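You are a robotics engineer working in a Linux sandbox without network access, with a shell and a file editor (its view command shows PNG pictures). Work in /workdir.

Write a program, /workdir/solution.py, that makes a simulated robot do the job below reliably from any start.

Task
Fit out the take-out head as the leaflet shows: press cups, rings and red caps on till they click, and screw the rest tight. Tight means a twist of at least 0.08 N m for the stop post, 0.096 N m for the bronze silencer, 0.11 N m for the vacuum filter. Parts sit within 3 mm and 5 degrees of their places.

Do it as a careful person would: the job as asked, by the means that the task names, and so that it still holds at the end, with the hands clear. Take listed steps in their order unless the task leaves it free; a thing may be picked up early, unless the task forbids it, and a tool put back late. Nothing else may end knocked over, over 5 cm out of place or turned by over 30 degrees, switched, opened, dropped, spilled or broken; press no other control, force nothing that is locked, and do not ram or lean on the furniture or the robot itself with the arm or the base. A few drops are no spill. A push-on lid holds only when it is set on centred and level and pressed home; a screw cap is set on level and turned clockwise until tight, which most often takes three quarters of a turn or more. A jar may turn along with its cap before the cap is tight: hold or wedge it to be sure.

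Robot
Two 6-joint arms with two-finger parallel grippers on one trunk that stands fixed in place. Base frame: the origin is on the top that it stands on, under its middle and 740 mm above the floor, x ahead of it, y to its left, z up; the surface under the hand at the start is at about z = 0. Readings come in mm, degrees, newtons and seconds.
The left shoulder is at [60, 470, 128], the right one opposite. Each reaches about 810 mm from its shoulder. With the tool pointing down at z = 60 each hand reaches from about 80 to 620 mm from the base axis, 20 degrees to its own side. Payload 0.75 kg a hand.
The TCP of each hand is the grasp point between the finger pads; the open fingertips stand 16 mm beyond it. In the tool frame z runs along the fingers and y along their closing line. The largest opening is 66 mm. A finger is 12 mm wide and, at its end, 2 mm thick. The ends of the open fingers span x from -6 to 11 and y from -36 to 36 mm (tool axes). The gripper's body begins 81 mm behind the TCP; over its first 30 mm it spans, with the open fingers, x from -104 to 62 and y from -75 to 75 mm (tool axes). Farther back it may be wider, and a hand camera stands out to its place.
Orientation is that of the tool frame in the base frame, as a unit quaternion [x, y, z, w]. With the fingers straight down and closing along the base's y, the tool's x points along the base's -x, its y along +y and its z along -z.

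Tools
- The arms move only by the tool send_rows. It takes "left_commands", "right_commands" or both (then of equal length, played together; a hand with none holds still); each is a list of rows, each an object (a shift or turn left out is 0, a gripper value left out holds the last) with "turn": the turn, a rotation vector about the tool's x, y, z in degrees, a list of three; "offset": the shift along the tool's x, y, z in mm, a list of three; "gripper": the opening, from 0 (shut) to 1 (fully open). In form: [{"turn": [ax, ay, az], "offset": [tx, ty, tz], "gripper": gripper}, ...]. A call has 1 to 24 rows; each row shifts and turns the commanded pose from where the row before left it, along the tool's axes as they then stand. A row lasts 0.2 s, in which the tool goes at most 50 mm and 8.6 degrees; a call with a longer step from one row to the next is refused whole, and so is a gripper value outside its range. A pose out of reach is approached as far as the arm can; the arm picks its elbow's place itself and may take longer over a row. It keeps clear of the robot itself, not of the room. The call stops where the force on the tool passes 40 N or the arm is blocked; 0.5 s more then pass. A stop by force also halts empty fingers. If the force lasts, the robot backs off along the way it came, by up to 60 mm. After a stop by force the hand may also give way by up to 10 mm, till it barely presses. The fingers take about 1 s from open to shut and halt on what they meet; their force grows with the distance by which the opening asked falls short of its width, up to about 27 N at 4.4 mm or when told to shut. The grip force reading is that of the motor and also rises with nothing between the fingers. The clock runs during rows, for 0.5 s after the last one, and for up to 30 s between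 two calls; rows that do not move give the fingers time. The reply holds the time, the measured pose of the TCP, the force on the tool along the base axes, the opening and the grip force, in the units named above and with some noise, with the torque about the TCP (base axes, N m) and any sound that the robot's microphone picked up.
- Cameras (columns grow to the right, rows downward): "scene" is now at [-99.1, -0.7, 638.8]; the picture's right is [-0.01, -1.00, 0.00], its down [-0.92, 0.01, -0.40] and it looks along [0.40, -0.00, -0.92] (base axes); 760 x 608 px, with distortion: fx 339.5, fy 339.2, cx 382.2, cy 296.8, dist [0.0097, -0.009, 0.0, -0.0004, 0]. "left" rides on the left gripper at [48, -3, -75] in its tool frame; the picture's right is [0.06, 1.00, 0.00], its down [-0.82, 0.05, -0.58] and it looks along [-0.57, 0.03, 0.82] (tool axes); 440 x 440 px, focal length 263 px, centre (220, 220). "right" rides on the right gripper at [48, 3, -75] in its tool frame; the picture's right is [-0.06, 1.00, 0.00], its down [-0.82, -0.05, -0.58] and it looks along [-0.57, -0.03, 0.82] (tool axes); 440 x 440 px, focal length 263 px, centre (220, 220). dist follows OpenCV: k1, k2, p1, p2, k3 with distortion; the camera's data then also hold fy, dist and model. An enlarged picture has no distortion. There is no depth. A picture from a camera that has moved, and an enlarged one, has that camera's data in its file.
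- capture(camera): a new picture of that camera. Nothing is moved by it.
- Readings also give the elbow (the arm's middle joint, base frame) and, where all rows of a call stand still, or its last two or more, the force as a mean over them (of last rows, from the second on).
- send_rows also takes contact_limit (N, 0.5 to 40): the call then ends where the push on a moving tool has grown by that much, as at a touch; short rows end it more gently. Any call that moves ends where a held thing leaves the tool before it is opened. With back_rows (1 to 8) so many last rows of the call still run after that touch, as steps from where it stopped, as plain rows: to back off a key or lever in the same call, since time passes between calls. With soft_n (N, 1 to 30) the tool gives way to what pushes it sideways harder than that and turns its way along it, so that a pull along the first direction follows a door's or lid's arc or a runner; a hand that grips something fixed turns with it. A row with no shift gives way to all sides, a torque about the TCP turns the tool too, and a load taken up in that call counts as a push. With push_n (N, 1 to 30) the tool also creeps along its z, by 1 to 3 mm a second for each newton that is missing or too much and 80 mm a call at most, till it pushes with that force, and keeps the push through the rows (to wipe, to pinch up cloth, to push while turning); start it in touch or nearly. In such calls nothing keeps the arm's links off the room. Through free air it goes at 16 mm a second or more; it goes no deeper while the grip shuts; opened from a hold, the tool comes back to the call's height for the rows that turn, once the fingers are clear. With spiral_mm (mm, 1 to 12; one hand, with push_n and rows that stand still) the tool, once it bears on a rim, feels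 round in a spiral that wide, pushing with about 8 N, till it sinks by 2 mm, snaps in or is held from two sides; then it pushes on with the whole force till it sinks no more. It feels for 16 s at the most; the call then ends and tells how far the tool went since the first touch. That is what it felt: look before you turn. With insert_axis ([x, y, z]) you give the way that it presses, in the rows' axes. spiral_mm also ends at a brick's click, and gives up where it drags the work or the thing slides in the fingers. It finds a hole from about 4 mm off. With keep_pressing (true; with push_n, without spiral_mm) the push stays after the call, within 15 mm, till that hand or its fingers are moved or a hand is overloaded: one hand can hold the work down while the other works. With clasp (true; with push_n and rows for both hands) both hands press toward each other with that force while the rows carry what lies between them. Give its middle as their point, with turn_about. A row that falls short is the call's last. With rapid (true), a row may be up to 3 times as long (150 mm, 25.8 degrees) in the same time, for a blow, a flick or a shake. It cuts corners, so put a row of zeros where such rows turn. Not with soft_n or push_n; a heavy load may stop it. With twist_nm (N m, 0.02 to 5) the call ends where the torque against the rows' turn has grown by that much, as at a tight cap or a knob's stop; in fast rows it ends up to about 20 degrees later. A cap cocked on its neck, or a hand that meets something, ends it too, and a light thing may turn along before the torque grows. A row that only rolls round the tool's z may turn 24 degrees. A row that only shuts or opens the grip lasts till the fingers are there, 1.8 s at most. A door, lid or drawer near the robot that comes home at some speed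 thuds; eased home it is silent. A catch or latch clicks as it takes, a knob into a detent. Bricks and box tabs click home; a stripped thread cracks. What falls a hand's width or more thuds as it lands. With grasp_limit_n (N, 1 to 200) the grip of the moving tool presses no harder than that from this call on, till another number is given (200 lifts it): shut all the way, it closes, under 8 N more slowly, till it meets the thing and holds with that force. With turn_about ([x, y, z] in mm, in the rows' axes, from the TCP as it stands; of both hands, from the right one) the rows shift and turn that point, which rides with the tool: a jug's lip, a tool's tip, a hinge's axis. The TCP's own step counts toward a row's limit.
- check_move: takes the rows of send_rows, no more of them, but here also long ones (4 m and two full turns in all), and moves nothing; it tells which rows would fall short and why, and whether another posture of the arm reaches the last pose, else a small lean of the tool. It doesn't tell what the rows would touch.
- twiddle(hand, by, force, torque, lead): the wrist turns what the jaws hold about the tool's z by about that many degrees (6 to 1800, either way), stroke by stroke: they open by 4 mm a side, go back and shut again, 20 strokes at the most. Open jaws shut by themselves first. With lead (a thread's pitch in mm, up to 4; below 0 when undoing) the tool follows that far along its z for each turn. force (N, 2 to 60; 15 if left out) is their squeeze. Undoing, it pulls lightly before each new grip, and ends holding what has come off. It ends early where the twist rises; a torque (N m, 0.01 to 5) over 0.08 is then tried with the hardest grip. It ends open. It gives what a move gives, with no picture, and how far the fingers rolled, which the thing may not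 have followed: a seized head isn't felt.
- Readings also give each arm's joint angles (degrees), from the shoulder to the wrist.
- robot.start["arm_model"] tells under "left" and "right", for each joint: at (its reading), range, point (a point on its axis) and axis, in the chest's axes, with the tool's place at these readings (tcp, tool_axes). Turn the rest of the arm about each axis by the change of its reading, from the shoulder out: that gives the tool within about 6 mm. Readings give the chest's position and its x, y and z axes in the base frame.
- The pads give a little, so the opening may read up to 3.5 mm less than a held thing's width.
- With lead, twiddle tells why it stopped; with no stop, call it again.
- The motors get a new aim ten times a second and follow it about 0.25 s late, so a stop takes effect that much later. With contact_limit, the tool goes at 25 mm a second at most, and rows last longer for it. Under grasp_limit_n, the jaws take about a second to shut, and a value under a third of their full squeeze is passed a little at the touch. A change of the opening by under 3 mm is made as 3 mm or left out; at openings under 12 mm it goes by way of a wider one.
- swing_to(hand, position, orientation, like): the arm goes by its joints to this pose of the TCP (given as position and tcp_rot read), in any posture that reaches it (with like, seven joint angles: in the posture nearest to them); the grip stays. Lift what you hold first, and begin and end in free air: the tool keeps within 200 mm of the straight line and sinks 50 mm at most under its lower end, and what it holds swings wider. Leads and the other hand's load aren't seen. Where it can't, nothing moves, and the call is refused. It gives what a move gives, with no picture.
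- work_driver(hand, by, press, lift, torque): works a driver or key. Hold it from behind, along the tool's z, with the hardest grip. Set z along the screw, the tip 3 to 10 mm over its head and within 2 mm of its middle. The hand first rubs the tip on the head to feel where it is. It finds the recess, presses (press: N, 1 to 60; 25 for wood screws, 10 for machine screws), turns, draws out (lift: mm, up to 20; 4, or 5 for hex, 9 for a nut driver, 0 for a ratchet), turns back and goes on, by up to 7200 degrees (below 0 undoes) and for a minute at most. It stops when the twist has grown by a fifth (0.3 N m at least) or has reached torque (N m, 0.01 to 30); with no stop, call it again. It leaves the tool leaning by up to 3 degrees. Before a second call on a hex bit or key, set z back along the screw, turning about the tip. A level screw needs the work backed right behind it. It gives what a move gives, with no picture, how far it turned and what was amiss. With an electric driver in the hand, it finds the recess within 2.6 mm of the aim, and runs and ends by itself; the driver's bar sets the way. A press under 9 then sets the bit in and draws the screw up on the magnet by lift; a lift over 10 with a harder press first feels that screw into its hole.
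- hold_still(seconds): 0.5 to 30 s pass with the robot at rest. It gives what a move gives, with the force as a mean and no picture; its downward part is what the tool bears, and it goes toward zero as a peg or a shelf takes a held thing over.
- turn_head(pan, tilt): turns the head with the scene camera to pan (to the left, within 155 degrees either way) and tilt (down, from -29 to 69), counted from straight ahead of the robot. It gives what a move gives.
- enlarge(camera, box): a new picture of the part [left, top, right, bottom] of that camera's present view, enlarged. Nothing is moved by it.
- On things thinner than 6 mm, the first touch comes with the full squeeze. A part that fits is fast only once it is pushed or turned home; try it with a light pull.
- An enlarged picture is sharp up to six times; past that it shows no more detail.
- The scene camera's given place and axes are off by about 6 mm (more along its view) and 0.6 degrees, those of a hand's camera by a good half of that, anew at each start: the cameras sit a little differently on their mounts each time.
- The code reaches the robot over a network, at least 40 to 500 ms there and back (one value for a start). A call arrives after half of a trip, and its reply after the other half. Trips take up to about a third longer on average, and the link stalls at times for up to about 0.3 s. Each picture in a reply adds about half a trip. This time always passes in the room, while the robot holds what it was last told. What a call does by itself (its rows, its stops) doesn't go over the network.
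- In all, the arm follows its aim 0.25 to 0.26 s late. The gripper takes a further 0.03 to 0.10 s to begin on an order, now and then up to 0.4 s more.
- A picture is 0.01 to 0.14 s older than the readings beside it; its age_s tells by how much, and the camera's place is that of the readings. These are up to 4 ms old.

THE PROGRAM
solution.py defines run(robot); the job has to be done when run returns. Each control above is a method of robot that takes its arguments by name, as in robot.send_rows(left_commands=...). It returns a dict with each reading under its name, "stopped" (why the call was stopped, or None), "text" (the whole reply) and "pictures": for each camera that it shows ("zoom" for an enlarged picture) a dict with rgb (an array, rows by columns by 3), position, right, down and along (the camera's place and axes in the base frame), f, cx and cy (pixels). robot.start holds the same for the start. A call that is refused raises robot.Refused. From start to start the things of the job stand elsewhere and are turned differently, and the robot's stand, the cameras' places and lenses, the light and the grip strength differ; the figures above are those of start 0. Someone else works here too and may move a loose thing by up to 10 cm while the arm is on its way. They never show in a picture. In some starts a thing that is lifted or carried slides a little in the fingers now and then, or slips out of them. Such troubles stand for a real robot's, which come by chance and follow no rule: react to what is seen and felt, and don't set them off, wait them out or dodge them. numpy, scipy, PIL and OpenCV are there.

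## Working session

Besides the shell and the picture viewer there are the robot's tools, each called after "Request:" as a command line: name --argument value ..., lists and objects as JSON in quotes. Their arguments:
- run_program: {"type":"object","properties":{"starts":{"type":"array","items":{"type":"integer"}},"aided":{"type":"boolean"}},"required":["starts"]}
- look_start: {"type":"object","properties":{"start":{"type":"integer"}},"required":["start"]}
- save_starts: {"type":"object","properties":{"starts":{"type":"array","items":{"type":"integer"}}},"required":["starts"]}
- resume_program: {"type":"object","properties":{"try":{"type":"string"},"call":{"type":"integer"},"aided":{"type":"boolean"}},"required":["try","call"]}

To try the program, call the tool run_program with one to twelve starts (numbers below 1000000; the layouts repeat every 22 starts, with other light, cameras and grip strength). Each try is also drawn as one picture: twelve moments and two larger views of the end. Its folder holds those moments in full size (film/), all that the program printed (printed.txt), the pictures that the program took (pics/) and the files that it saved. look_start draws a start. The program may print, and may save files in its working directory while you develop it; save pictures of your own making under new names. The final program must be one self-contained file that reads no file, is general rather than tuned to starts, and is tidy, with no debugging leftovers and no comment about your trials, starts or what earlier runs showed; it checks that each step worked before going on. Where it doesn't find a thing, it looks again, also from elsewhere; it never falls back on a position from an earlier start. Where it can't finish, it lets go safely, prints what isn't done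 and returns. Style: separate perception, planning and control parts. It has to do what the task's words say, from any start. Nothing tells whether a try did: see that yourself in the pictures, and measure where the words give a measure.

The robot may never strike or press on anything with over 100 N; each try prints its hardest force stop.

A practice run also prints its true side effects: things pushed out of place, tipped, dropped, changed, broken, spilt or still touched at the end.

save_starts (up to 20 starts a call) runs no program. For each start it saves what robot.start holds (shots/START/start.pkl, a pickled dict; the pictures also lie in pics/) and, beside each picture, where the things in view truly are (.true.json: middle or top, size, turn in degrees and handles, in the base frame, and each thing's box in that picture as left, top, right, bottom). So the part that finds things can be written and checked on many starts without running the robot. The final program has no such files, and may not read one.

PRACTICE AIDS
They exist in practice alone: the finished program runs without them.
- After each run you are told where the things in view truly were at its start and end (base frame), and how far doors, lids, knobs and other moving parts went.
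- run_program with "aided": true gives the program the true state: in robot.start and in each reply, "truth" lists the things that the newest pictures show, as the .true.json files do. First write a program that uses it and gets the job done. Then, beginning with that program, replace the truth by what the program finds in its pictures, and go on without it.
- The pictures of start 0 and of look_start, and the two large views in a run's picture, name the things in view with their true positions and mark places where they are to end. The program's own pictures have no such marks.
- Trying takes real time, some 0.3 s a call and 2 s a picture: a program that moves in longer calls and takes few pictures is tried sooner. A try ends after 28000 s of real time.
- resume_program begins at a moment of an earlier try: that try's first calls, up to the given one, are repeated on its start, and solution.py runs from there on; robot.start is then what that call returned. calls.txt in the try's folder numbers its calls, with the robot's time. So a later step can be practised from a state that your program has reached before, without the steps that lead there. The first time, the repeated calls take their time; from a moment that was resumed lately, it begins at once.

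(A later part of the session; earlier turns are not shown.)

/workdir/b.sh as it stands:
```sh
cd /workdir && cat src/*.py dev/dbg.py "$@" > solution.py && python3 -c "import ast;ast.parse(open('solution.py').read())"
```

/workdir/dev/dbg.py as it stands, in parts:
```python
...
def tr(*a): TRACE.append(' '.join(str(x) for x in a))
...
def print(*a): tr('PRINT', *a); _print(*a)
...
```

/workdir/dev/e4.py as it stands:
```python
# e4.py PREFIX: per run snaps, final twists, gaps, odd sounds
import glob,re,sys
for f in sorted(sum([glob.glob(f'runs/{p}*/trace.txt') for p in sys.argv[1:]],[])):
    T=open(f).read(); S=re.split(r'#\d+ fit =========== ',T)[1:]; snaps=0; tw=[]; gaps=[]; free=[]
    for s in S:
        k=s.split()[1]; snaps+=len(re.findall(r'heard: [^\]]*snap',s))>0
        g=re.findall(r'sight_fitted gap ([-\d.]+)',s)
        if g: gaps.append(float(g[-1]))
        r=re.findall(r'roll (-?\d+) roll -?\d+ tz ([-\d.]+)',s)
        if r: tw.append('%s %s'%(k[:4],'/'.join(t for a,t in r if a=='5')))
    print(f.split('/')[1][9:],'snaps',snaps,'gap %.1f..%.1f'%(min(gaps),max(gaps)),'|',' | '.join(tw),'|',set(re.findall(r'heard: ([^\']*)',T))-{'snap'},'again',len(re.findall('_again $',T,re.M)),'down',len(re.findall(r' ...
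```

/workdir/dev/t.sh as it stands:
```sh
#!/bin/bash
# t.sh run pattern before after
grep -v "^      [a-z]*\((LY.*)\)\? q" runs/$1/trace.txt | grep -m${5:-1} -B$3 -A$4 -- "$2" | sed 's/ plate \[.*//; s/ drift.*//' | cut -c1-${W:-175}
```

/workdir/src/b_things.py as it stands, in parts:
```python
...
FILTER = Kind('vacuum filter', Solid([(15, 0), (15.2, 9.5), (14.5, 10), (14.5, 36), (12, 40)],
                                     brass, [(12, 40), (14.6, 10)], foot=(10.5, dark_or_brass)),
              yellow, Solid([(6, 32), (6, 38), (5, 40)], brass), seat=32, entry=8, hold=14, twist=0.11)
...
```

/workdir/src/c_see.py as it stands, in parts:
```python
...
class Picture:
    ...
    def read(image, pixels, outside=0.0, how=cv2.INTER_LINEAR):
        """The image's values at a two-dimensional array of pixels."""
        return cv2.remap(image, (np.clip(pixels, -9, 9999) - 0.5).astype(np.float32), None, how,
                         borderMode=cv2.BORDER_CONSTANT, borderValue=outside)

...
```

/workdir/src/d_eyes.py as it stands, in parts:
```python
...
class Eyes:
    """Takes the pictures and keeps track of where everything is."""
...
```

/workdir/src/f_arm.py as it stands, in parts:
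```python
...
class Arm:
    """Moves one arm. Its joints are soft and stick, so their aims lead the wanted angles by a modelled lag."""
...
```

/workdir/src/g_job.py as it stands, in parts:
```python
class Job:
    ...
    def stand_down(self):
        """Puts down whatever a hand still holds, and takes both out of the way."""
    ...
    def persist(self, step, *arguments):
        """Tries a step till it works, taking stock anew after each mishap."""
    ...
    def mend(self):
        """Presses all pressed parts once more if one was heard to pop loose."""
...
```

Request:
run_program --starts '[440,443,446,448,451,452,455,457,458,459,461,1003]'

```text
start 440: the program ran to its end; ended at 1121 s after 684 calls; force stops 0; side effects: none; picture: runs/035_start440/film.png
truly, at the start (base frame, mm): take-out head plate middle [144.0, -1.0, 25.0], turned -98.0 degrees; suction cup middle [362.0, 200.0, 13.0], turned -55.0 degrees; centring ring middle [143.0, -203.0, 18.0], turned -83.0 degrees; suction cup middle [129.0, 252.0, 13.0], turned -112.0 degrees; centring ring middle [127.0, -278.0, 18.0], turned -79.0 degrees; suction cup middle [307.0, 150.0, 13.0], turned -70.0 degrees; centring ring middle [199.0, -272.0, 18.0], turned -95.0 degrees; suction cup middle [230.0, 175.0, 13.0], turned -91.0 degrees; centring ring middle [252.0, -345.0, 18.0], turned -75.0 degrees; blanking cap middle [183.0, 224.0, 10.0], turned -83.0 degrees; stop post middle [49.0, 195.0, 21.0], turned -124.0 degrees; blanking cap middle [265.0, 135.0, 10.0], turned -91.0 degrees; stop post middle [141.0, 174.0, 21.0], turned -116.0 degrees; bronze silencer middle [212.0, -215.0, 19.0], turned -57.0 degrees; vacuum filter middle [207.0, 333.0, 20.0], turned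 -93.0 degrees; leaflet middle [468.0, -148.0, 133.0], turned -108.0 degrees
truly, at the end (base frame, mm): take-out head plate middle [147.0, -3.0, 25.0], turned -98.0 degrees; suction cup middle [134.0, 102.0, 52.0], turned -92.0 degrees; centring ring middle [104.0, -100.0, 50.0], turned -79.0 degrees; suction cup middle [124.0, 35.0, 52.0], turned -118.0 degrees; centring ring middle [114.0, -32.0, 50.0], turned -37.0 degrees; suction cup middle [114.0, -32.0, 52.0], turned -135.0 degrees; centring ring middle [124.0, 35.0, 50.0], turned -68.0 degrees; suction cup middle [104.0, -100.0, 52.0], turned -81.0 degrees; centring ring middle [134.0, 102.0, 50.0], turned -72.0 degrees; blanking cap middle [186.0, 14.0, 42.0], turned -78.0 degrees; stop post middle [201.0, 115.0, 53.0], turned 49.0 degrees; blanking cap middle [179.0, -30.0, 42.0], turned -110.0 degrees; stop post middle [165.0, -131.0, 53.0], turned 61.0 degrees; bronze silencer middle [172.0, -79.0, 51.0], turned 109.0 degrees; vacuum filter middle [193.0, 61.0, 52.0], turned 27.0 degrees; insulating tape middle [580.0, -570.0, 10.0], turned -90.0 degrees
The bronze silencer took a twist of 0.15 N m; 0.096 are needed.
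The vacuum filter took a twist of 0.23 N m; 0.11 are needed.
The stop post took a twist of 0.13 N m; 0.08 are needed.
The stop post took a twist of 0.15 N m; 0.08 are needed.
The take-out head is fitted out.
cpu 50 s

start 443: the program ran to its end; ended at 1199 s after 732 calls; force stops 0; side effects: none; picture: runs/035_start443/film.png
truly, at the start (base frame, mm): take-out head plate middle [180.0, -80.0, 25.0], turned -66.0 degrees; suction cup middle [233.0, 369.0, 13.0], turned -61.0 degrees; centring ring middle [152.0, -288.0, 18.0], turned -87.0 degrees; suction cup middle [316.0, 278.0, 13.0], turned -110.0 degrees; centring ring middle [67.0, -341.0, 18.0], turned -92.0 degrees; suction cup middle [265.0, 267.0, 13.0], turned -120.0 degrees; centring ring middle [220.0, -276.0, 18.0], turned -64.0 degrees; suction cup middle [246.0, 161.0, 13.0], turned -119.0 degrees; centring ring middle [282.0, -377.0, 18.0], turned -123.0 degrees; blanking cap middle [322.0, 190.0, 10.0], turned -72.0 degrees; stop post middle [146.0, 213.0, 21.0], turned -63.0 degrees; blanking cap middle [117.0, 161.0, 10.0], turned -91.0 degrees; stop post middle [1.0, 120.0, 21.0], turned -107.0 degrees; bronze silencer middle [71.0, -268.0, 19.0], turned -98.0 degrees; vacuum filter middle [45.0, 164.0, 20.0], turned -87.0 degrees; insulating tape middle [580.0, -570.0, 10.0], turned -90.0 degrees
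truly, at the end (base frame, mm): take-out head plate middle [185.0, -78.0, 25.0], turned -66.0 degrees; suction cup middle [117.0, 4.0, 52.0], turned -114.0 degrees; centring ring middle [173.0, -120.0, 50.0], turned -75.0 degrees; suction cup middle [145.0, -58.0, 52.0], turned -157.0 degrees; centring ring middle [145.0, -58.0, 50.0], turned -95.0 degrees; suction cup middle [173.0, -120.0, 52.0], turned 174.0 degrees; centring ring middle [201.0, -182.0, 50.0], turned -49.0 degrees; suction cup middle [201.0, -182.0, 52.0], turned -175.0 degrees; centring ring middle [117.0, 4.0, 50.0], turned -31.0 degrees; blanking cap middle [208.0, -43.0, 42.0], turned -130.0 degrees; stop post middle [167.0, 50.0, 53.0], turned 87.0 degrees; blanking cap middle [226.0, -83.0, 42.0], turned -111.0 degrees; stop post middle [268.0, -176.0, 53.0], turned 21.0 degrees; bronze silencer middle [247.0, -129.0, 51.0], turned 29.0 degrees; vacuum filter middle [189.0, 1.0, 52.0], turned 85.0 degrees; insulating tape middle [580.0, -570.0, 10.0], turned -90.0 degrees
The bronze silencer took a twist of 0.17 N m; 0.096 are needed.
The vacuum filter took a twist of 0.23 N m; 0.11 are needed.
The stop post took a twist of 0.13 N m; 0.08 are needed.
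The stop post took a twist of 0.18 N m; 0.08 are needed.
The take-out head is fitted out.
cpu 56 s

start 446: the program ran to its end; ended at 1263 s after 752 calls; force stops 0; side effects: none; picture: runs/035_start446/film.png
truly, at the start (base frame, mm): take-out head plate middle [166.0, -37.0, 25.0], turned -88.0 degrees; suction cup middle [371.0, 324.0, 13.0], turned -110.0 degrees; centring ring middle [141.0, -253.0, 18.0], turned -65.0 degrees; suction cup middle [256.0, 278.0, 13.0], turned -85.0 degrees; centring ring middle [163.0, -351.0, 18.0], turned -115.0 degrees; suction cup middle [136.0, 235.0, 13.0], turned -98.0 degrees; centring ring middle [267.0, -259.0, 18.0], turned -75.0 degrees; suction cup middle [248.0, 136.0, 13.0], turned -109.0 degrees; centring ring middle [332.0, -356.0, 18.0], turned -112.0 degrees; blanking cap middle [48.0, 182.0, 10.0], turned -93.0 degrees; stop post middle [37.0, 230.0, 21.0], turned -86.0 degrees; blanking cap middle [198.0, 130.0, 10.0], turned -90.0 degrees; stop post middle [87.0, 172.0, 21.0], turned -68.0 degrees; bronze silencer middle [-6.0, -287.0, 19.0], turned -118.0 degrees; vacuum filter middle [94.0, 312.0, 20.0], turned -67.0 degrees; leaflet middle [456.0, 40.0, 133.0], turned -98.0 degrees
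truly, at the end (base frame, mm): take-out head plate middle [169.0, -38.0, 25.0], turned -89.0 degrees; suction cup middle [139.0, 64.0, 52.0], turned 179.0 degrees; centring ring middle [143.0, -140.0, 50.0], turned -59.0 degrees; suction cup middle [141.0, -4.0, 52.0], turned -120.0 degrees; centring ring middle [141.0, -4.0, 50.0], turned -83.0 degrees; suction cup middle [142.0, -72.0, 52.0], turned -78.0 degrees; centring ring middle [142.0, -72.0, 50.0], turned -50.0 degrees; suction cup middle [143.0, -140.0, 52.0], turned -86.0 degrees; centring ring middle [139.0, 64.0, 50.0], turned -52.0 degrees; blanking cap middle [205.0, -15.0, 42.0], turned -135.0 degrees; stop post middle [203.0, 87.0, 53.0], turned 91.0 degrees; blanking cap middle [206.0, -59.0, 42.0], turned -79.0 degrees; stop post middle [208.0, -161.0, 53.0], turned 89.0 degrees; bronze silencer middle [207.0, -109.0, 51.0], turned -12.0 degrees; vacuum filter middle [204.0, 33.0, 52.0], turned 90.0 degrees; insulating tape middle [580.0, -570.0, 10.0], turned -90.0 degrees
Setback: the centring ring is not between the fingers
The bronze silencer took a twist of 0.27 N m; 0.096 are needed.
The vacuum filter took a twist of 0.21 N m; 0.11 are needed.
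The stop post took a twist of 0.25 N m; 0.08 are needed.
The stop post took a twist of 0.16 N m; 0.08 are needed.
The take-out head is fitted out.
cpu 56 s

start 448: the program ran to its end; ended at 1137 s after 756 calls; force stops 0; side effects: none; picture: runs/035_start448/film.png
truly, at the start (base frame, mm): take-out head plate middle [179.0, 61.0, 25.0], turned -99.0 degrees; suction cup middle [213.0, 458.0, 13.0], turned -66.0 degrees; centring ring middle [183.0, -187.0, 18.0], turned -88.0 degrees; suction cup middle [371.0, 302.0, 13.0], turned -89.0 degrees; centring ring middle [184.0, -249.0, 18.0], turned -115.0 degrees; suction cup middle [120.0, 309.0, 13.0], turned -69.0 degrees; centring ring middle [243.0, -153.0, 18.0], turned -82.0 degrees; suction cup middle [292.0, 266.0, 13.0], turned -87.0 degrees; centring ring middle [176.0, -315.0, 18.0], turned -103.0 degrees; blanking cap middle [147.0, 252.0, 10.0], turned -129.0 degrees; stop post middle [30.0, 210.0, 21.0], turned -85.0 degrees; blanking cap middle [192.0, 244.0, 10.0], turned -108.0 degrees; stop post middle [61.0, 155.0, 21.0], turned -104.0 degrees; bronze silencer middle [12.0, -77.0, 19.0], turned -85.0 degrees; vacuum filter middle [71.0, 271.0, 20.0], turned -109.0 degrees; insulating tape middle [580.0, -470.0, 10.0], turned -90.0 degrees
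truly, at the end (base frame, mm): take-out head plate middle [182.0, 59.0, 25.0], turned -99.0 degrees; suction cup middle [169.0, 164.0, 52.0], turned -121.0 degrees; centring ring middle [139.0, -37.0, 50.0], turned -75.0 degrees; suction cup middle [159.0, 97.0, 52.0], turned -150.0 degrees; centring ring middle [159.0, 97.0, 50.0], turned 93.0 degrees; suction cup middle [149.0, 30.0, 52.0], turned -93.0 degrees; centring ring middle [149.0, 30.0, 50.0], turned -53.0 degrees; suction cup middle [139.0, -37.0, 52.0], turned -173.0 degrees; centring ring middle [169.0, 164.0, 50.0], turned 118.0 degrees; blanking cap middle [220.0, 76.0, 42.0], turned -129.0 degrees; stop post middle [236.0, 176.0, 53.0], turned 102.0 degrees; blanking cap middle [214.0, 32.0, 42.0], turned -139.0 degrees; stop post middle [199.0, -69.0, 53.0], turned -133.0 degrees; bronze silencer middle [206.0, -17.0, 51.0], turned -31.0 degrees; vacuum filter middle [228.0, 123.0, 52.0], turned 63.0 degrees; insulating tape middle [580.0, -470.0, 10.0], turned -90.0 degrees
Setback: the suction cup is not between the fingers
The bronze silencer took a twist of 0.18 N m; 0.096 are needed.
The vacuum filter took a twist of 0.18 N m; 0.11 are needed.
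The stop post took a twist of 0.14 N m; 0.08 are needed.
The stop post took a twist of 0.20 N m; 0.08 are needed.
The take-out head is fitted out.
cpu 50 s

start 451: the program ran to its end; ended at 1187 s after 785 calls; force stops 0; side effects: none; picture: runs/035_start451/film.png
truly, at the start (base frame, mm): take-out head plate middle [185.0, -31.0, 25.0], turned -92.0 degrees; suction cup middle [310.0, 414.0, 13.0], turned -94.0 degrees; centring ring middle [112.0, -265.0, 18.0], turned -59.0 degrees; suction cup middle [182.0, 339.0, 13.0], turned -115.0 degrees; centring ring middle [124.0, -338.0, 18.0], turned -59.0 degrees; suction cup middle [331.0, 169.0, 13.0], turned -65.0 degrees; centring ring middle [194.0, -227.0, 18.0], turned -59.0 degrees; suction cup middle [207.0, 163.0, 13.0], turned -97.0 degrees; centring ring middle [210.0, -337.0, 18.0], turned -86.0 degrees; blanking cap middle [140.0, 183.0, 10.0], turned -90.0 degrees; stop post middle [2.0, 243.0, 21.0], turned -81.0 degrees; blanking cap middle [150.0, 136.0, 10.0], turned -114.0 degrees; stop post middle [115.0, 255.0, 21.0], turned -64.0 degrees; bronze silencer middle [-10.0, -159.0, 19.0], turned -104.0 degrees; vacuum filter middle [127.0, 340.0, 20.0], turned -76.0 degrees; insulating tape middle [580.0, -520.0, 10.0], turned -90.0 degrees
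truly, at the end (base frame, mm): take-out head plate middle [191.0, -31.0, 25.0], turned -93.0 degrees; suction cup middle [168.0, 72.0, 52.0], turned -157.0 degrees; centring ring middle [161.0, -64.0, 50.0], turned -60.0 degrees; suction cup middle [165.0, 4.0, 52.0], turned -159.0 degrees; centring ring middle [165.0, 4.0, 50.0], turned -48.0 degrees; suction cup middle [161.0, -64.0, 52.0], turned 36.0 degrees; centring ring middle [158.0, -132.0, 50.0], turned -47.0 degrees; suction cup middle [158.0, -132.0, 52.0], turned 171.0 degrees; centring ring middle [168.0, 72.0, 50.0], turned -120.0 degrees; blanking cap middle [228.0, -11.0, 42.0], turned -102.0 degrees; stop post middle [233.0, 91.0, 53.0], turned 108.0 degrees; blanking cap middle [226.0, -55.0, 42.0], turned -10.0 degrees; stop post middle [221.0, -157.0, 53.0], turned 102.0 degrees; bronze silencer middle [224.0, -105.0, 51.0], turned 24.0 degrees; vacuum filter middle [230.0, 37.0, 52.0], turned 98.0 degrees; insulating tape middle [580.0, -520.0, 10.0], turned -90.0 degrees
Setback: the suction cup is not where it was
The bronze silencer took a twist of 0.15 N m; 0.096 are needed.
The vacuum filter took a twist of 0.21 N m; 0.11 are needed.
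The stop post took a twist of 0.15 N m; 0.08 are needed.
The stop post took a twist of 0.13 N m; 0.08 are needed.
The take-out head is fitted out.
cpu 62 s

start 452: the program ran to its end; ended at 1718 s after 942 calls; force stops 0; side effects: none; picture: runs/035_start452/film.png
truly, at the start (base frame, mm): take-out head plate middle [178.0, -86.0, 25.0], turned -63.0 degrees; suction cup middle [381.0, 304.0, 13.0], turned -55.0 degrees; centring ring middle [91.0, -286.0, 18.0], turned -122.0 degrees; suction cup middle [270.0, 286.0, 13.0], turned -59.0 degrees; centring ring middle [182.0, -283.0, 18.0], turned -89.0 degrees; suction cup middle [300.0, 236.0, 13.0], turned -73.0 degrees; centring ring middle [282.0, -298.0, 18.0], turned -102.0 degrees; suction cup middle [237.0, 99.0, 13.0], turned -120.0 degrees; centring ring middle [193.0, -365.0, 18.0], turned -121.0 degrees; blanking cap middle [256.0, 173.0, 10.0], turned -70.0 degrees; stop post middle [74.0, 186.0, 21.0], turned -69.0 degrees; blanking cap middle [170.0, 199.0, 10.0], turned -95.0 degrees; stop post middle [25.0, 168.0, 21.0], turned -120.0 degrees; bronze silencer middle [21.0, -244.0, 19.0], turned -69.0 degrees; vacuum filter middle [160.0, 282.0, 20.0], turned -87.0 degrees; leaflet middle [472.0, -37.0, 133.0], turned -104.0 degrees
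truly, at the end (base frame, mm): take-out head plate middle [182.0, -86.0, 25.0], turned -64.0 degrees; suction cup middle [142.0, -68.0, 52.0], turned -89.0 degrees; centring ring middle [172.0, -129.0, 50.0], turned -130.0 degrees; suction cup middle [172.0, -129.0, 52.0], turned -75.0 degrees; centring ring middle [202.0, -190.0, 50.0], turned -83.0 degrees; suction cup middle [202.0, -190.0, 52.0], turned -131.0 degrees; centring ring middle [142.0, -68.0, 50.0], turned -90.0 degrees; suction cup middle [111.0, -7.0, 52.0], turned 144.0 degrees; centring ring middle [111.0, -7.0, 50.0], turned -76.0 degrees; blanking cap middle [224.0, -90.0, 42.0], turned -80.0 degrees; stop post middle [269.0, -181.0, 53.0], turned 124.0 degrees; blanking cap middle [204.0, -50.0, 42.0], turned -103.0 degrees; stop post middle [159.0, 41.0, 53.0], turned 65.0 degrees; bronze silencer middle [246.0, -134.0, 51.0], turned 42.0 degrees; vacuum filter middle [183.0, -7.0, 52.0], turned 51.0 degrees; insulating tape middle [580.0, -570.0, 10.0], turned -90.0 degrees
Setback: the suction cup is not between the fingers
The bronze silencer took a twist of 0.20 N m; 0.096 are needed.
The vacuum filter took a twist of 0.17 N m; 0.11 are needed.
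The stop post took a twist of 0.15 N m; 0.08 are needed.
The stop post took a twist of 0.14 N m; 0.08 are needed.
The take-out head is fitted out.
cpu 68 s

start 455: the program ran to its end; ended at 1015 s after 673 calls; force stops 0; side effects: none; picture: runs/035_start455/film.png
truly, at the start (base frame, mm): take-out head plate middle [152.0, 2.0, 25.0], turned -100.0 degrees; suction cup middle [354.0, 443.0, 13.0], turned -111.0 degrees; centring ring middle [107.0, -192.0, 18.0], turned -99.0 degrees; suction cup middle [126.0, 289.0, 13.0], turned -84.0 degrees; centring ring middle [132.0, -285.0, 18.0], turned -92.0 degrees; suction cup middle [302.0, 261.0, 13.0], turned -94.0 degrees; centring ring middle [246.0, -192.0, 18.0], turned -70.0 degrees; suction cup middle [239.0, 203.0, 13.0], turned -58.0 degrees; centring ring middle [243.0, -258.0, 18.0], turned -63.0 degrees; blanking cap middle [167.0, 348.0, 10.0], turned -72.0 degrees; stop post middle [127.0, 205.0, 21.0], turned -125.0 degrees; blanking cap middle [210.0, 308.0, 10.0], turned -106.0 degrees; stop post middle [53.0, 244.0, 21.0], turned -115.0 degrees; bronze silencer middle [-18.0, -159.0, 19.0], turned -55.0 degrees; vacuum filter middle [66.0, 306.0, 20.0], turned -54.0 degrees; insulating tape middle [580.0, -470.0, 10.0], turned -90.0 degrees
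truly, at the end (base frame, mm): take-out head plate middle [155.0, 1.0, 25.0], turned -100.0 degrees; suction cup middle [145.0, 106.0, 52.0], turned 179.0 degrees; centring ring middle [110.0, -95.0, 50.0], turned -97.0 degrees; suction cup middle [110.0, -95.0, 52.0], turned -76.0 degrees; centring ring middle [145.0, 106.0, 50.0], turned -149.0 degrees; suction cup middle [134.0, 39.0, 52.0], turned -72.0 degrees; centring ring middle [122.0, -28.0, 50.0], turned -44.0 degrees; suction cup middle [122.0, -28.0, 52.0], turned -116.0 degrees; centring ring middle [134.0, 39.0, 50.0], turned -30.0 degrees; blanking cap middle [195.0, 16.0, 42.0], turned -92.0 degrees; stop post middle [170.0, -128.0, 53.0], turned 27.0 degrees; blanking cap middle [187.0, -27.0, 42.0], turned -132.0 degrees; stop post middle [212.0, 117.0, 53.0], turned 68.0 degrees; bronze silencer middle [179.0, -76.0, 51.0], turned 78.0 degrees; vacuum filter middle [203.0, 63.0, 52.0], turned 113.0 degrees; insulating tape middle [580.0, -470.0, 10.0], turned -90.0 degrees
Setback: the suction cup is not where it was
The bronze silencer took a twist of 0.15 N m; 0.096 are needed.
The vacuum filter took a twist of 0.27 N m; 0.11 are needed.
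The stop post took a twist of 0.17 N m; 0.08 are needed.
The stop post took a twist of 0.17 N m; 0.08 are needed.
The take-out head is fitted out.
cpu 52 s

start 457: the program ran to its end; ended at 1082 s after 718 calls; force stops 0; side effects: none; picture: runs/035_start457/film.png
truly, at the start (base frame, mm): take-out head plate middle [152.0, 3.0, 25.0], turned -74.0 degrees; suction cup middle [279.0, 392.0, 13.0], turned -77.0 degrees; centring ring middle [79.0, -215.0, 18.0], turned -60.0 degrees; suction cup middle [304.0, 260.0, 13.0], turned -74.0 degrees; centring ring middle [52.0, -320.0, 18.0], turned -92.0 degrees; suction cup middle [133.0, 331.0, 13.0], turned -69.0 degrees; centring ring middle [228.0, -195.0, 18.0], turned -85.0 degrees; suction cup middle [131.0, 214.0, 13.0], turned -75.0 degrees; centring ring middle [200.0, -320.0, 18.0], turned -99.0 degrees; blanking cap middle [71.0, 284.0, 10.0], turned -96.0 degrees; stop post middle [-11.0, 175.0, 21.0], turned -71.0 degrees; blanking cap middle [278.0, 163.0, 10.0], turned -65.0 degrees; stop post middle [33.0, 116.0, 21.0], turned -81.0 degrees; bronze silencer middle [117.0, -275.0, 19.0], turned -71.0 degrees; vacuum filter middle [177.0, 382.0, 20.0], turned -107.0 degrees; leaflet middle [467.0, -25.0, 133.0], turned -107.0 degrees
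truly, at the end (base frame, mm): take-out head plate middle [156.0, 6.0, 25.0], turned -74.0 degrees; suction cup middle [101.0, 96.0, 52.0], turned -140.0 degrees; centring ring middle [139.0, -35.0, 50.0], turned -64.0 degrees; suction cup middle [139.0, -35.0, 52.0], turned -115.0 degrees; centring ring middle [120.0, 31.0, 50.0], turned -101.0 degrees; suction cup middle [120.0, 31.0, 52.0], turned -91.0 degrees; centring ring middle [158.0, -100.0, 50.0], turned -67.0 degrees; suction cup middle [158.0, -100.0, 52.0], turned -53.0 degrees; centring ring middle [101.0, 96.0, 50.0], turned -100.0 degrees; blanking cap middle [184.0, 37.0, 42.0], turned -85.0 degrees; stop post middle [156.0, 135.0, 53.0], turned 108.0 degrees; blanking cap middle [197.0, -5.0, 42.0], turned -86.0 degrees; stop post middle [226.0, -103.0, 53.0], turned 161.0 degrees; bronze silencer middle [211.0, -53.0, 51.0], turned 81.0 degrees; vacuum filter middle [171.0, 83.0, 52.0], turned -144.0 degrees; insulating tape middle [580.0, -520.0, 10.0], turned -90.0 degrees
The bronze silencer took a twist of 0.15 N m; 0.096 are needed.
The vacuum filter took a twist of 0.17 N m; 0.11 are needed.
The stop post took a twist of 0.15 N m; 0.08 are needed.
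The stop post took a twist of 0.14 N m; 0.08 are needed.
The take-out head is fitted out.
cpu 45 s

start 458: the program ran to its end; ended at 1115 s after 747 calls; force stops 0; side effects: none; picture: runs/035_start458/film.png
truly, at the start (base frame, mm): take-out head plate middle [177.0, -12.0, 25.0], turned -82.0 degrees; suction cup middle [358.0, 378.0, 13.0], turned -91.0 degrees; centring ring middle [52.0, -230.0, 18.0], turned -59.0 degrees; suction cup middle [198.0, 321.0, 13.0], turned -57.0 degrees; centring ring middle [115.0, -334.0, 18.0], turned -59.0 degrees; suction cup middle [224.0, 168.0, 13.0], turned -107.0 degrees; centring ring middle [229.0, -251.0, 18.0], turned -98.0 degrees; suction cup middle [175.0, 171.0, 13.0], turned -106.0 degrees; centring ring middle [330.0, -195.0, 18.0], turned -103.0 degrees; blanking cap middle [261.0, 291.0, 10.0], turned -51.0 degrees; stop post middle [66.0, 156.0, 21.0], turned -112.0 degrees; blanking cap middle [224.0, 261.0, 10.0], turned -101.0 degrees; stop post middle [55.0, 212.0, 21.0], turned -80.0 degrees; bronze silencer middle [1.0, -156.0, 19.0], turned -96.0 degrees; vacuum filter middle [84.0, 328.0, 20.0], turned -105.0 degrees; insulating tape middle [580.0, -520.0, 10.0], turned -90.0 degrees
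truly, at the end (base frame, mm): take-out head plate middle [180.0, -12.0, 25.0], turned -82.0 degrees; suction cup middle [138.0, 85.0, 52.0], turned 178.0 degrees; centring ring middle [157.0, -50.0, 50.0], turned -74.0 degrees; suction cup middle [148.0, 18.0, 52.0], turned -90.0 degrees; centring ring middle [148.0, 18.0, 50.0], turned -45.0 degrees; suction cup middle [157.0, -50.0, 52.0], turned -125.0 degrees; centring ring middle [166.0, -117.0, 50.0], turned -76.0 degrees; suction cup middle [166.0, -117.0, 52.0], turned 39.0 degrees; centring ring middle [138.0, 85.0, 50.0], turned 136.0 degrees; blanking cap middle [213.0, 15.0, 42.0], turned -98.0 degrees; stop post middle [232.0, -130.0, 53.0], turned -138.0 degrees; blanking cap middle [219.0, -29.0, 42.0], turned -121.0 degrees; stop post middle [199.0, 116.0, 53.0], turned 93.0 degrees; bronze silencer middle [225.0, -79.0, 51.0], turned -16.0 degrees; vacuum filter middle [206.0, 62.0, 52.0], turned -110.0 degrees; insulating tape middle [580.0, -520.0, 10.0], turned -90.0 degrees
The bronze silencer took a twist of 0.30 N m; 0.096 are needed.
The vacuum filter took a twist of 0.27 N m; 0.11 are needed.
The stop post took a twist of 0.19 N m; 0.08 are needed.
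The stop post took a twist of 0.14 N m; 0.08 are needed.
The take-out head is fitted out.
cpu 44 s

start 459: the program ran to its end; ended at 1192 s after 700 calls; force stops 0; side effects: none; picture: runs/035_start459/film.png
truly, at the start (base frame, mm): take-out head plate middle [185.0, 59.0, 25.0], turned -117.0 degrees; suction cup middle [153.0, 376.0, 13.0], turned -98.0 degrees; centring ring middle [154.0, -182.0, 18.0], turned -102.0 degrees; suction cup middle [283.0, 382.0, 13.0], turned -98.0 degrees; centring ring middle [156.0, -307.0, 18.0], turned -95.0 degrees; suction cup middle [273.0, 333.0, 13.0], turned -85.0 degrees; centring ring middle [268.0, -170.0, 18.0], turned -106.0 degrees; suction cup middle [277.0, 244.0, 13.0], turned -124.0 degrees; centring ring middle [238.0, -254.0, 18.0], turned -113.0 degrees; blanking cap middle [133.0, 277.0, 10.0], turned -56.0 degrees; stop post middle [98.0, 315.0, 21.0], turned -104.0 degrees; blanking cap middle [83.0, 251.0, 10.0], turned -90.0 degrees; stop post middle [9.0, 185.0, 21.0], turned -90.0 degrees; bronze silencer middle [68.0, -185.0, 19.0], turned -114.0 degrees; vacuum filter middle [51.0, 322.0, 20.0], turned -116.0 degrees; insulating tape middle [580.0, -470.0, 10.0], turned -90.0 degrees
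truly, at the end (base frame, mm): take-out head plate middle [188.0, 59.0, 25.0], turned -117.0 degrees; suction cup middle [179.0, 102.0, 52.0], turned -128.0 degrees; centring ring middle [117.0, -20.0, 50.0], turned -91.0 degrees; suction cup middle [209.0, 162.0, 52.0], turned -111.0 degrees; centring ring middle [209.0, 162.0, 50.0], turned -59.0 degrees; suction cup middle [148.0, 41.0, 52.0], turned -101.0 degrees; centring ring middle [148.0, 41.0, 50.0], turned -82.0 degrees; suction cup middle [117.0, -20.0, 52.0], turned -164.0 degrees; centring ring middle [179.0, 102.0, 50.0], turned -59.0 degrees; blanking cap middle [230.0, 62.0, 42.0], turned -54.0 degrees; stop post middle [276.0, 153.0, 53.0], turned 73.0 degrees; blanking cap middle [210.0, 23.0, 42.0], turned -78.0 degrees; stop post middle [164.0, -68.0, 53.0], turned 115.0 degrees; bronze silencer middle [188.0, -22.0, 51.0], turned 23.0 degrees; vacuum filter middle [252.0, 105.0, 52.0], turned 42.0 degrees; insulating tape middle [580.0, -470.0, 10.0], turned -90.0 degrees
The bronze silencer took a twist of 0.19 N m; 0.096 are needed.
The vacuum filter took a twist of 0.23 N m; 0.11 are needed.
The stop post took a twist of 0.14 N m; 0.08 are needed.
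The stop post took a twist of 0.18 N m; 0.08 are needed.
The take-out head is fitted out.
cpu 43 s

start 461: the program ran to its end; ended at 1216 s after 740 calls; force stops 0; side effects: none; picture: runs/035_start461/film.png
truly, at the start (base frame, mm): take-out head plate middle [175.0, -51.0, 25.0], turned -93.0 degrees; suction cup middle [334.0, 335.0, 13.0], turned -122.0 degrees; centring ring middle [159.0, -264.0, 18.0], turned -99.0 degrees; suction cup middle [216.0, 308.0, 13.0], turned -87.0 degrees; centring ring middle [166.0, -351.0, 18.0], turned -99.0 degrees; suction cup middle [183.0, 121.0, 13.0], turned -105.0 degrees; centring ring middle [341.0, -271.0, 18.0], turned -75.0 degrees; suction cup middle [150.0, 185.0, 13.0], turned -91.0 degrees; centring ring middle [284.0, -392.0, 18.0], turned -60.0 degrees; blanking cap middle [262.0, 204.0, 10.0], turned -77.0 degrees; stop post middle [145.0, 267.0, 21.0], turned -84.0 degrees; blanking cap middle [98.0, 160.0, 10.0], turned -58.0 degrees; stop post middle [105.0, 197.0, 21.0], turned -90.0 degrees; bronze silencer middle [80.0, -270.0, 19.0], turned -128.0 degrees; vacuum filter middle [47.0, 228.0, 20.0], turned -73.0 degrees; leaflet middle [457.0, 44.0, 133.0], turned -105.0 degrees
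truly, at the end (base frame, mm): take-out head plate middle [180.0, -52.0, 25.0], turned -93.0 degrees; suction cup middle [158.0, 52.0, 52.0], turned -176.0 degrees; centring ring middle [147.0, -152.0, 50.0], turned -88.0 degrees; suction cup middle [154.0, -16.0, 52.0], turned -120.0 degrees; centring ring middle [150.0, -84.0, 50.0], turned -71.0 degrees; suction cup middle [147.0, -152.0, 52.0], turned -103.0 degrees; centring ring middle [154.0, -16.0, 50.0], turned -17.0 degrees; suction cup middle [150.0, -84.0, 52.0], turned 65.0 degrees; centring ring middle [158.0, 52.0, 50.0], turned 2.0 degrees; blanking cap middle [217.0, -32.0, 42.0], turned -112.0 degrees; stop post middle [223.0, 70.0, 53.0], turned 65.0 degrees; blanking cap middle [215.0, -76.0, 42.0], turned -36.0 degrees; stop post middle [209.0, -178.0, 53.0], turned 75.0 degrees; bronze silencer middle [212.0, -126.0, 51.0], turned 3.0 degrees; vacuum filter middle [220.0, 16.0, 52.0], turned 99.0 degrees; insulating tape middle [580.0, -570.0, 10.0], turned -90.0 degrees
The bronze silencer took a twist of 0.15 N m; 0.096 are needed.
The vacuum filter took a twist of 0.19 N m; 0.11 are needed.
The stop post took a twist of 0.20 N m; 0.08 are needed.
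The stop post took a twist of 0.18 N m; 0.08 are needed.
The take-out head is fitted out.
cpu 51 s

start 1003: the program ran to its end; ended at 1202 s after 750 calls; force stops 0; side effects: none; picture: runs/035_start1003/film.png
truly, at the start (base frame, mm): take-out head plate middle [165.0, -40.0, 25.0], turned -96.0 degrees; suction cup middle [199.0, 381.0, 13.0], turned -100.0 degrees; centring ring middle [143.0, -242.0, 18.0], turned -118.0 degrees; suction cup middle [390.0, 266.0, 13.0], turned -65.0 degrees; centring ring middle [175.0, -306.0, 18.0], turned -99.0 degrees; suction cup middle [269.0, 209.0, 13.0], turned -62.0 degrees; centring ring middle [256.0, -243.0, 18.0], turned -92.0 degrees; suction cup middle [265.0, 81.0, 13.0], turned -91.0 degrees; centring ring middle [302.0, -310.0, 18.0], turned -72.0 degrees; blanking cap middle [226.0, 147.0, 10.0], turned -83.0 degrees; stop post middle [161.0, 271.0, 21.0], turned -68.0 degrees; blanking cap middle [181.0, 144.0, 10.0], turned -89.0 degrees; stop post middle [120.0, 212.0, 21.0], turned -75.0 degrees; bronze silencer middle [-31.0, -213.0, 19.0], turned -68.0 degrees; vacuum filter middle [113.0, 302.0, 20.0], turned -51.0 degrees; leaflet middle [461.0, -2.0, 133.0], turned -109.0 degrees
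truly, at the end (base frame, mm): take-out head plate middle [168.0, -41.0, 25.0], turned -97.0 degrees; suction cup middle [153.0, 64.0, 52.0], turned -146.0 degrees; centring ring middle [128.0, -139.0, 50.0], turned -111.0 degrees; suction cup middle [144.0, -4.0, 52.0], turned -158.0 degrees; centring ring middle [144.0, -4.0, 50.0], turned -75.0 degrees; suction cup middle [136.0, -71.0, 52.0], turned 42.0 degrees; centring ring middle [136.0, -71.0, 50.0], turned -77.0 degrees; suction cup middle [128.0, -139.0, 52.0], turned -23.0 degrees; centring ring middle [153.0, 64.0, 50.0], turned -67.0 degrees; blanking cap middle [207.0, -23.0, 42.0], turned -93.0 degrees; stop post middle [219.0, 78.0, 53.0], turned 74.0 degrees; blanking cap middle [201.0, -67.0, 42.0], turned 8.0 degrees; stop post middle [189.0, -168.0, 53.0], turned 92.0 degrees; bronze silencer middle [195.0, -116.0, 51.0], turned 42.0 degrees; vacuum filter middle [212.0, 24.0, 52.0], turned 98.0 degrees; insulating tape middle [580.0, -570.0, 10.0], turned -90.0 degrees
The bronze silencer took a twist of 0.21 N m; 0.096 are needed.
The vacuum filter took a twist of 0.30 N m; 0.11 are needed.
The stop post took a twist of 0.20 N m; 0.08 are needed.
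The stop post took a twist of 0.23 N m; 0.08 are needed.
The take-out head is fitted out.
cpu 49 s
```

```bash
cd /workdir; python3 dev/e4.py 035; python3 dev/e10.py 035 | grep -v "^    0"; grep -ho "best [0-9.]*" runs/035*/trace.txt | sort | uniq -c | head -8; for s in 446 448 452; do echo == $s; W=200 dev/t.sh 035_start$s Setback 9 6; done
```

```text
1003 snaps 10 gap -0.3..0.7 | sile 0.15/0.36 | filt 0.22/0.48 | post 0.14/0.20/0.41 | post 0.20/0.34 | set() again 0 down 5
440 snaps 10 gap -0.8..1.0 | sile 0.18/0.18/0.23 | filt 0.10/0.18/0.19/0.20/0.52 | post 0.23/0.09/0.22 | post 0.12/0.14/0.21/0.32 | set() again 0 down 3
443 snaps 10 gap -1.0..0.8 | sile 0.25/0.16/0.23 | filt 0.24/0.30 | post 0.08/0.13/0.13/0.20/0.25 | post 0.23/0.22 | set() again 0 down 4
446 snaps 10 gap -0.6..0.7 | sile 0.31 | filt 0.20/0.23/0.35 | post 0.27/0.32 | post 0.15/0.22/0.25 | set() again 0 down 4
448 snaps 10 gap -0.4..0.9 | sile 0.14/0.24/0.28 | filt 0.16/0.20/0.25/0.29 | post 0.14/0.22/0.18 | post 0.18/0.31 | set() again 0 down 4
451 snaps 10 gap -0.3..0.7 | sile 0.13/0.19/0.17/0.18/0.22 | filt 0.19/0.22/0.36 | post 0.13/0.13/0.18/0.20/0.25 | post 0.12/0.16/0.17/0.15/0.22 | set() again 0 down 6
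452 snaps 10 gap -0.6..0.7 | sile 0.19/0.21/0.34 | filt 0.15/0.23/0.25 | post 0.11/0.26/0.22 | post 0.15/0.16/0.17/0.25 | set() again 0 down 8
455 snaps 10 gap -0.8..0.8 | sile 0.19/0.23/0.18 | filt 0.16/0.23/0.20/0.66 | post 0.17/0.25 | post 0.17/0.26 | set() again 0 down 3
457 snaps 10 gap -0.9..0.7 | sile 0.19/0.20/0.20 | filt 0.13/0.17/0.23/0.31 | post 0.17/0.17/0.17/0.28 | post 0.08/0.13/0.15/0.16/0.28 | set() again 1 down 3
458 snaps 10 gap -0.6..0.9 | sile 0.35 | filt 0.21/0.23/0.50 | post 0.15/0.23/0.32 | post 0.15/0.20/0.16/0.22 | set() again 1 down 3
459 snaps 10 gap -0.4..0.8 | sile 0.18/0.28 | filt 0.23/0.32 | post 0.16/0.21/0.19 | post 0.16/0.25/0.27 | set() again 0 down 3
461 snaps 10 gap -1.1..0.9 | sile 0.20/0.11/0.14/0.33 | filt 0.21/0.25/0.26 | post 0.23/0.25 | post 0.18/0.17/0.31 | set() again 0 down 4
k 0.048 24
[-198 -192 -189 -184 -183 -182 -180 -178 -176 -174 -172 -169  132  164  169  170  171  171  174  181  188  189  190  192]
 drift [0.3 0.3 0.5 0.5 0.6 0.7 0.7 0.8 0.8 0.9 1.  1.1 1.2 1.2 1.4 1.5 1.6 1.6 1.8 2.2 2.4 2.5 2.7 3.2]
 z [-3.  -3.  -2.7 -2.6 -2.5 -2.5 -2.4 -2.3 -2.2 -2.1 -2.1 -2.  -1.9 -1.9 -1.8 -1.8 -1.7 -1.7 -1.7 -1.6 -1.6 -1.5 -1.3 -0.6]
k 0.0576 12
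[169 175 178 178 180 183 183 185 186 186 192 196]
 drift [0.4 0.8 0.9 0.9 1.1 1.2 1.7 1.9 1.9 2.  2.1 3.3]
 z [-4.2 -3.9 -3.6 -3.  -2.8 -2.8 -2.8 -2.6 -2.5 -2.1 -2.1 -1.9]
k 0.066 12
[-193 -189 -187 -185 -185 -185 -184 -181 -172 -172 -172 -169]
 drift [0.6 0.6 0.6 0.8 1.7 1.8 2.2 2.4 2.5 2.6 2.7 3.6]
 z [-4.6 -3.9 -3.9 -3.7 -3.5 -3.5 -3.4 -3.1 -3.1 -3.1 -2.8 -2.3]
      1 best 0.75
      1 best 0.78
      1 best 0.79
      4 best 0.81
      1 best 0.82
      1 best 0.83
      2 best 0.84
      1 best 0.85
== 446
   #363 sight_plate right True sup 0.98 len 454 m 613 w 1.00 step [-0.15 -0.1  -0.38 -0.15  0.01  0.02]
   #363 sight_fitted gap 0.06 best 1.00
#364 fit =========== centring ring (-28, 102) t=563
#364 pick ring q0.98 [ 329.  -353.9   18.1]
   #364 reachable right roll 0 lean 0 place None clr 55.9 cost -10.5 rank 0
   #366 plan_route n 16 clr 45 to [294.  23. 135.   0.   0.  -0.]
   #368 settle miss [-1.22  1.09 -1.22]
   #369 sight_around ring q1.00 [ 330.7 -356.    18.5] moved [ 1.79 -2.1   0.34] n=7
   #370 settle miss [ 0.16  0.9  -0.32]
PRINT Setback: the centring ring is not between the fingers
   #372 plan_route n 6 clr 98 to [230.   0. 230.   0.   0.   0.]
   #376 sight_plate scene True sup 0.98 len 725 m 1070 w 1.00 step [ 0.02  0.29  0.16  0.06  0.55 -0.06]
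   #376 survey
#377 fit =========== centring ring (-28, 102) t=582
#377 pick ring q1.00 [ 368.6 -307.6   18.1]
   #377 reachable right roll 0 lean 0 place None clr 38.6 cost -10.3 rank 0
== 448
   #121 sight_plate left True sup 1.00 len 219 m 409 w 1.00 step [-0.2   0.28 -0.04  0.16  0.19 -0.01]
   #121 sight_fitted gap 0.39 best 1.00
#122 fit =========== suction cup (-28, 34) t=174
#122 pick cup q1.00 [369.  301.4  12. ]
   #122 reachable left roll 15 lean 0 place None clr 12.6 cost -9.9 rank 0
   #124 plan_route n 19 clr 17 to [353. -29. 135.  15.   0.  -0.]
   #126 settle miss [ 0.39 -2.94 -0.54]
   #127 sight_around cup q0.98 [368.9 301.7  13.1] moved [-0.11  0.31  1.09] n=12
   #128 settle miss [-0.8   0.01  0.74]
PRINT Setback: the suction cup is not between the fingers
   #130 plan_route n 8 clr 41 to [230.   0. 230.   0.   0.   0.]
   #134 sight_plate scene True sup 1.00 len 500 m 759 w 1.00 step [ 0.16  0.16  0.14 -0.05  0.45 -0.17]
   #134 survey
#135 fit =========== suction cup (-28, 34) t=192
#135 pick cup q1.00 [385.  359.4  12.4]
   #135 reachable left roll 0 lean 0 place None clr 26.6 cost -10.3 rank 0
== 452
   #67 bear {'sink': 2.5} [ 0.27  0.8  -0.02] F [-4.6, 6.2, 7.1] w 12.6
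   #70 set_down cup q1.00 [276.    0.   12.5]
#71 pick cup q1.00 [276.    0.   12.5]
   #70 plan_route n 20 clr 79 to [230.   0. 230.   0.   0.   0.]
   #72 reachable right roll 0 lean 0 place None clr 27.0 cost -9.4 rank 0
   #73 plan_route n 20 clr 68 to [518.  65. 135.   0.   0.   0.]
   #75 settle miss [ 0.49 -0.16  1.1 ]
   #76 sight_around cup q1.00 [277.1  -0.2  13.1] moved [ 1.1  -0.2   0.62] n=14
   #77 settle miss [ 0.33  0.03 -0.15]
PRINT Setback: the suction cup is not between the fingers
   #79 plan_route n 20 clr 67 to [230.   0. 230.   0.   0.   0.]
   #83 sight_plate scene True sup 1.00 len 380 m 556 w 1.00 step [ 0.8   0.14 -0.29 -0.01 -0.18  0.38]
   #83 survey
#84 fit =========== suction cup (-28, -102) t=162
#84 pick cup q1.00 [299.2 235.5  12.4]
   #84 reachable left roll 0 lean 0 place None clr 26.6 cost -0.3 rank 0
```

```bash
cd /workdir; python3 - <<'E'
import glob,re
for f in sorted(glob.glob('runs/035*/trace.txt')):
    for s in re.split(r'#\d+ fit =========== ',open(f).read())[1:]:
        r=re.findall(r'roll (-?\d+) roll (-?\d+) tz ([-\d.]+)',s)
        if not r: continue
        tot=0; prev=None; at=[]
        for a,b,t in r:
            a,b=int(a),int(b)
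            if a>0:
                tot+=(prev if prev is not None else b+a)-b
                if a>5: stop=tot
            prev=b
        print(f[14:18],s.split()[1][:4],'stop',stop,'end',tot,[t for a,b,t in r if a=='5'])
E
```

```text
1003 sile stop 1078 end 1086 ['0.15', '0.36']
1003 filt stop 1077 end 1084 ['0.22', '0.48']
1003 post stop 1069 end 1081 ['0.14', '0.20', '0.41']
1003 post stop 1080 end 1088 ['0.20', '0.34']
440/ sile stop 1077 end 1089 ['0.18', '0.18', '0.23']
440/ filt stop 1084 end 1105 ['0.10', '0.18', '0.19', '0.20', '0.52']
440/ post stop 1061 end 1074 ['0.23', '0.09', '0.22']
440/ post stop 1068 end 1085 ['0.12', '0.14', '0.21', '0.32']
443/ sile stop 1089 end 1102 ['0.25', '0.16', '0.23']
443/ filt stop 1080 end 1088 ['0.24', '0.30']
443/ post stop 1087 end 1109 ['0.08', '0.13', '0.13', '0.20', '0.25']
443/ post stop 1076 end 1084 ['0.23', '0.22']
446/ sile stop 1092 end 1094 ['0.31']
446/ filt stop 1082 end 1094 ['0.20', '0.23', '0.35']
446/ post stop 1078 end 1086 ['0.27', '0.32']
446/ post stop 1069 end 1083 ['0.15', '0.22', '0.25']
448/ sile stop 1061 end 1074 ['0.14', '0.24', '0.28']
448/ filt stop 1067 end 1085 ['0.16', '0.20', '0.25', '0.29']
448/ post stop 1067 end 1080 ['0.14', '0.22', '0.18']
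448/ post stop 1072 end 1080 ['0.18', '0.31']
451/ sile stop 1075 end 1097 ['0.13', '0.19', '0.17', '0.18', '0.22']
451/ filt stop 1080 end 1093 ['0.19', '0.22', '0.36']
451/ post stop 1065 end 1088 ['0.13', '0.13', '0.18', '0.20', '0.25']
451/ post stop 1085 end 1109 ['0.12', '0.16', '0.17', '0.15', '0.22']
452/ sile stop 1073 end 1085 ['0.19', '0.21', '0.34']
452/ filt stop 1069 end 1082 ['0.15', '0.23', '0.25']
452/ post stop 1077 end 1090 ['0.11', '0.26', '0.22']
452/ post stop 1079 end 1096 ['0.15', '0.16', '0.17', '0.25']
455/ sile stop 1081 end 1094 ['0.19', '0.23', '0.18']
455/ filt stop 1065 end 1081 ['0.16', '0.23', '0.20', '0.66']
455/ post stop 1085 end 1093 ['0.17', '0.25']
455/ post stop 1067 end 1075 ['0.17', '0.26']
457/ sile stop 1077 end 1090 ['0.19', '0.20', '0.20']
457/ filt stop 1080 end 1097 ['0.13', '0.17', '0.23', '0.31']
457/ post stop 1086 end 1104 ['0.17', '0.17', '0.17', '0.28']
457/ post stop 1088 end 1109 ['0.08', '0.13', '0.15', '0.16', '0.28']
458/ sile stop 1075 end 1078 ['0.35']
458/ filt stop 1089 end 1100 ['0.21', '0.23', '0.50']
458/ post stop 1073 end 1085 ['0.15', '0.23', '0.32']
458/ post stop 1077 end 1095 ['0.15', '0.20', '0.16', '0.22']
459/ sile stop 1080 end 1088 ['0.18', '0.28']
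459/ filt stop 1084 end 1092 ['0.23', '0.32']
459/ post stop 1066 end 1078 ['0.16', '0.21', '0.19']
459/ post stop 1096 end 1109 ['0.16', '0.25', '0.27']
461/ sile stop 1084 end 1101 ['0.20', '0.11', '0.14', '0.33']
461/ filt stop 1069 end 1082 ['0.21', '0.25', '0.26']
461/ post stop 1085 end 1093 ['0.23', '0.25']
461/ post stop 1074 end 1087 ['0.18', '0.17', '0.31']
```

```bash
cd /workdir; cat src/*.py > clean_0730.py; cat > dev/x3.py <<'E'
def _run(robot):
    find0, roll0 = Eyes.find_plate, Arm.roll
    F = dict(blind=2, deaf=True)
    def find_plate(e, view):
        if view.camera == 'scene' and F['blind']:
            F['blind'] -= 1; tr('FAULT blind'); return False
        r = find0(e, view); tr('find_plate', view.camera, r); return r
    def roll(a, angle, **k):
        if F['deaf'] and angle > 5: k = {}
        return roll0(a, angle, **k)
    Eyes.find_plate, Arm.roll = find_plate, roll
    j = Job(robot); j.persist(j.prepare)
    fit0 = j.fit
    def fit(site):
        F['deaf'] = j.setbacks == 0 and site.kind is not FILTER
        fit0(site)
    for i in (4, 5, 10, 12):
        j.persist(fit, j.eyes.sites[i]); j.mend()
    j.stand_down(); print([s.done for s in j.eyes.sites])
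E
./b.sh dev/x3.py
```

```text
(no output)
```

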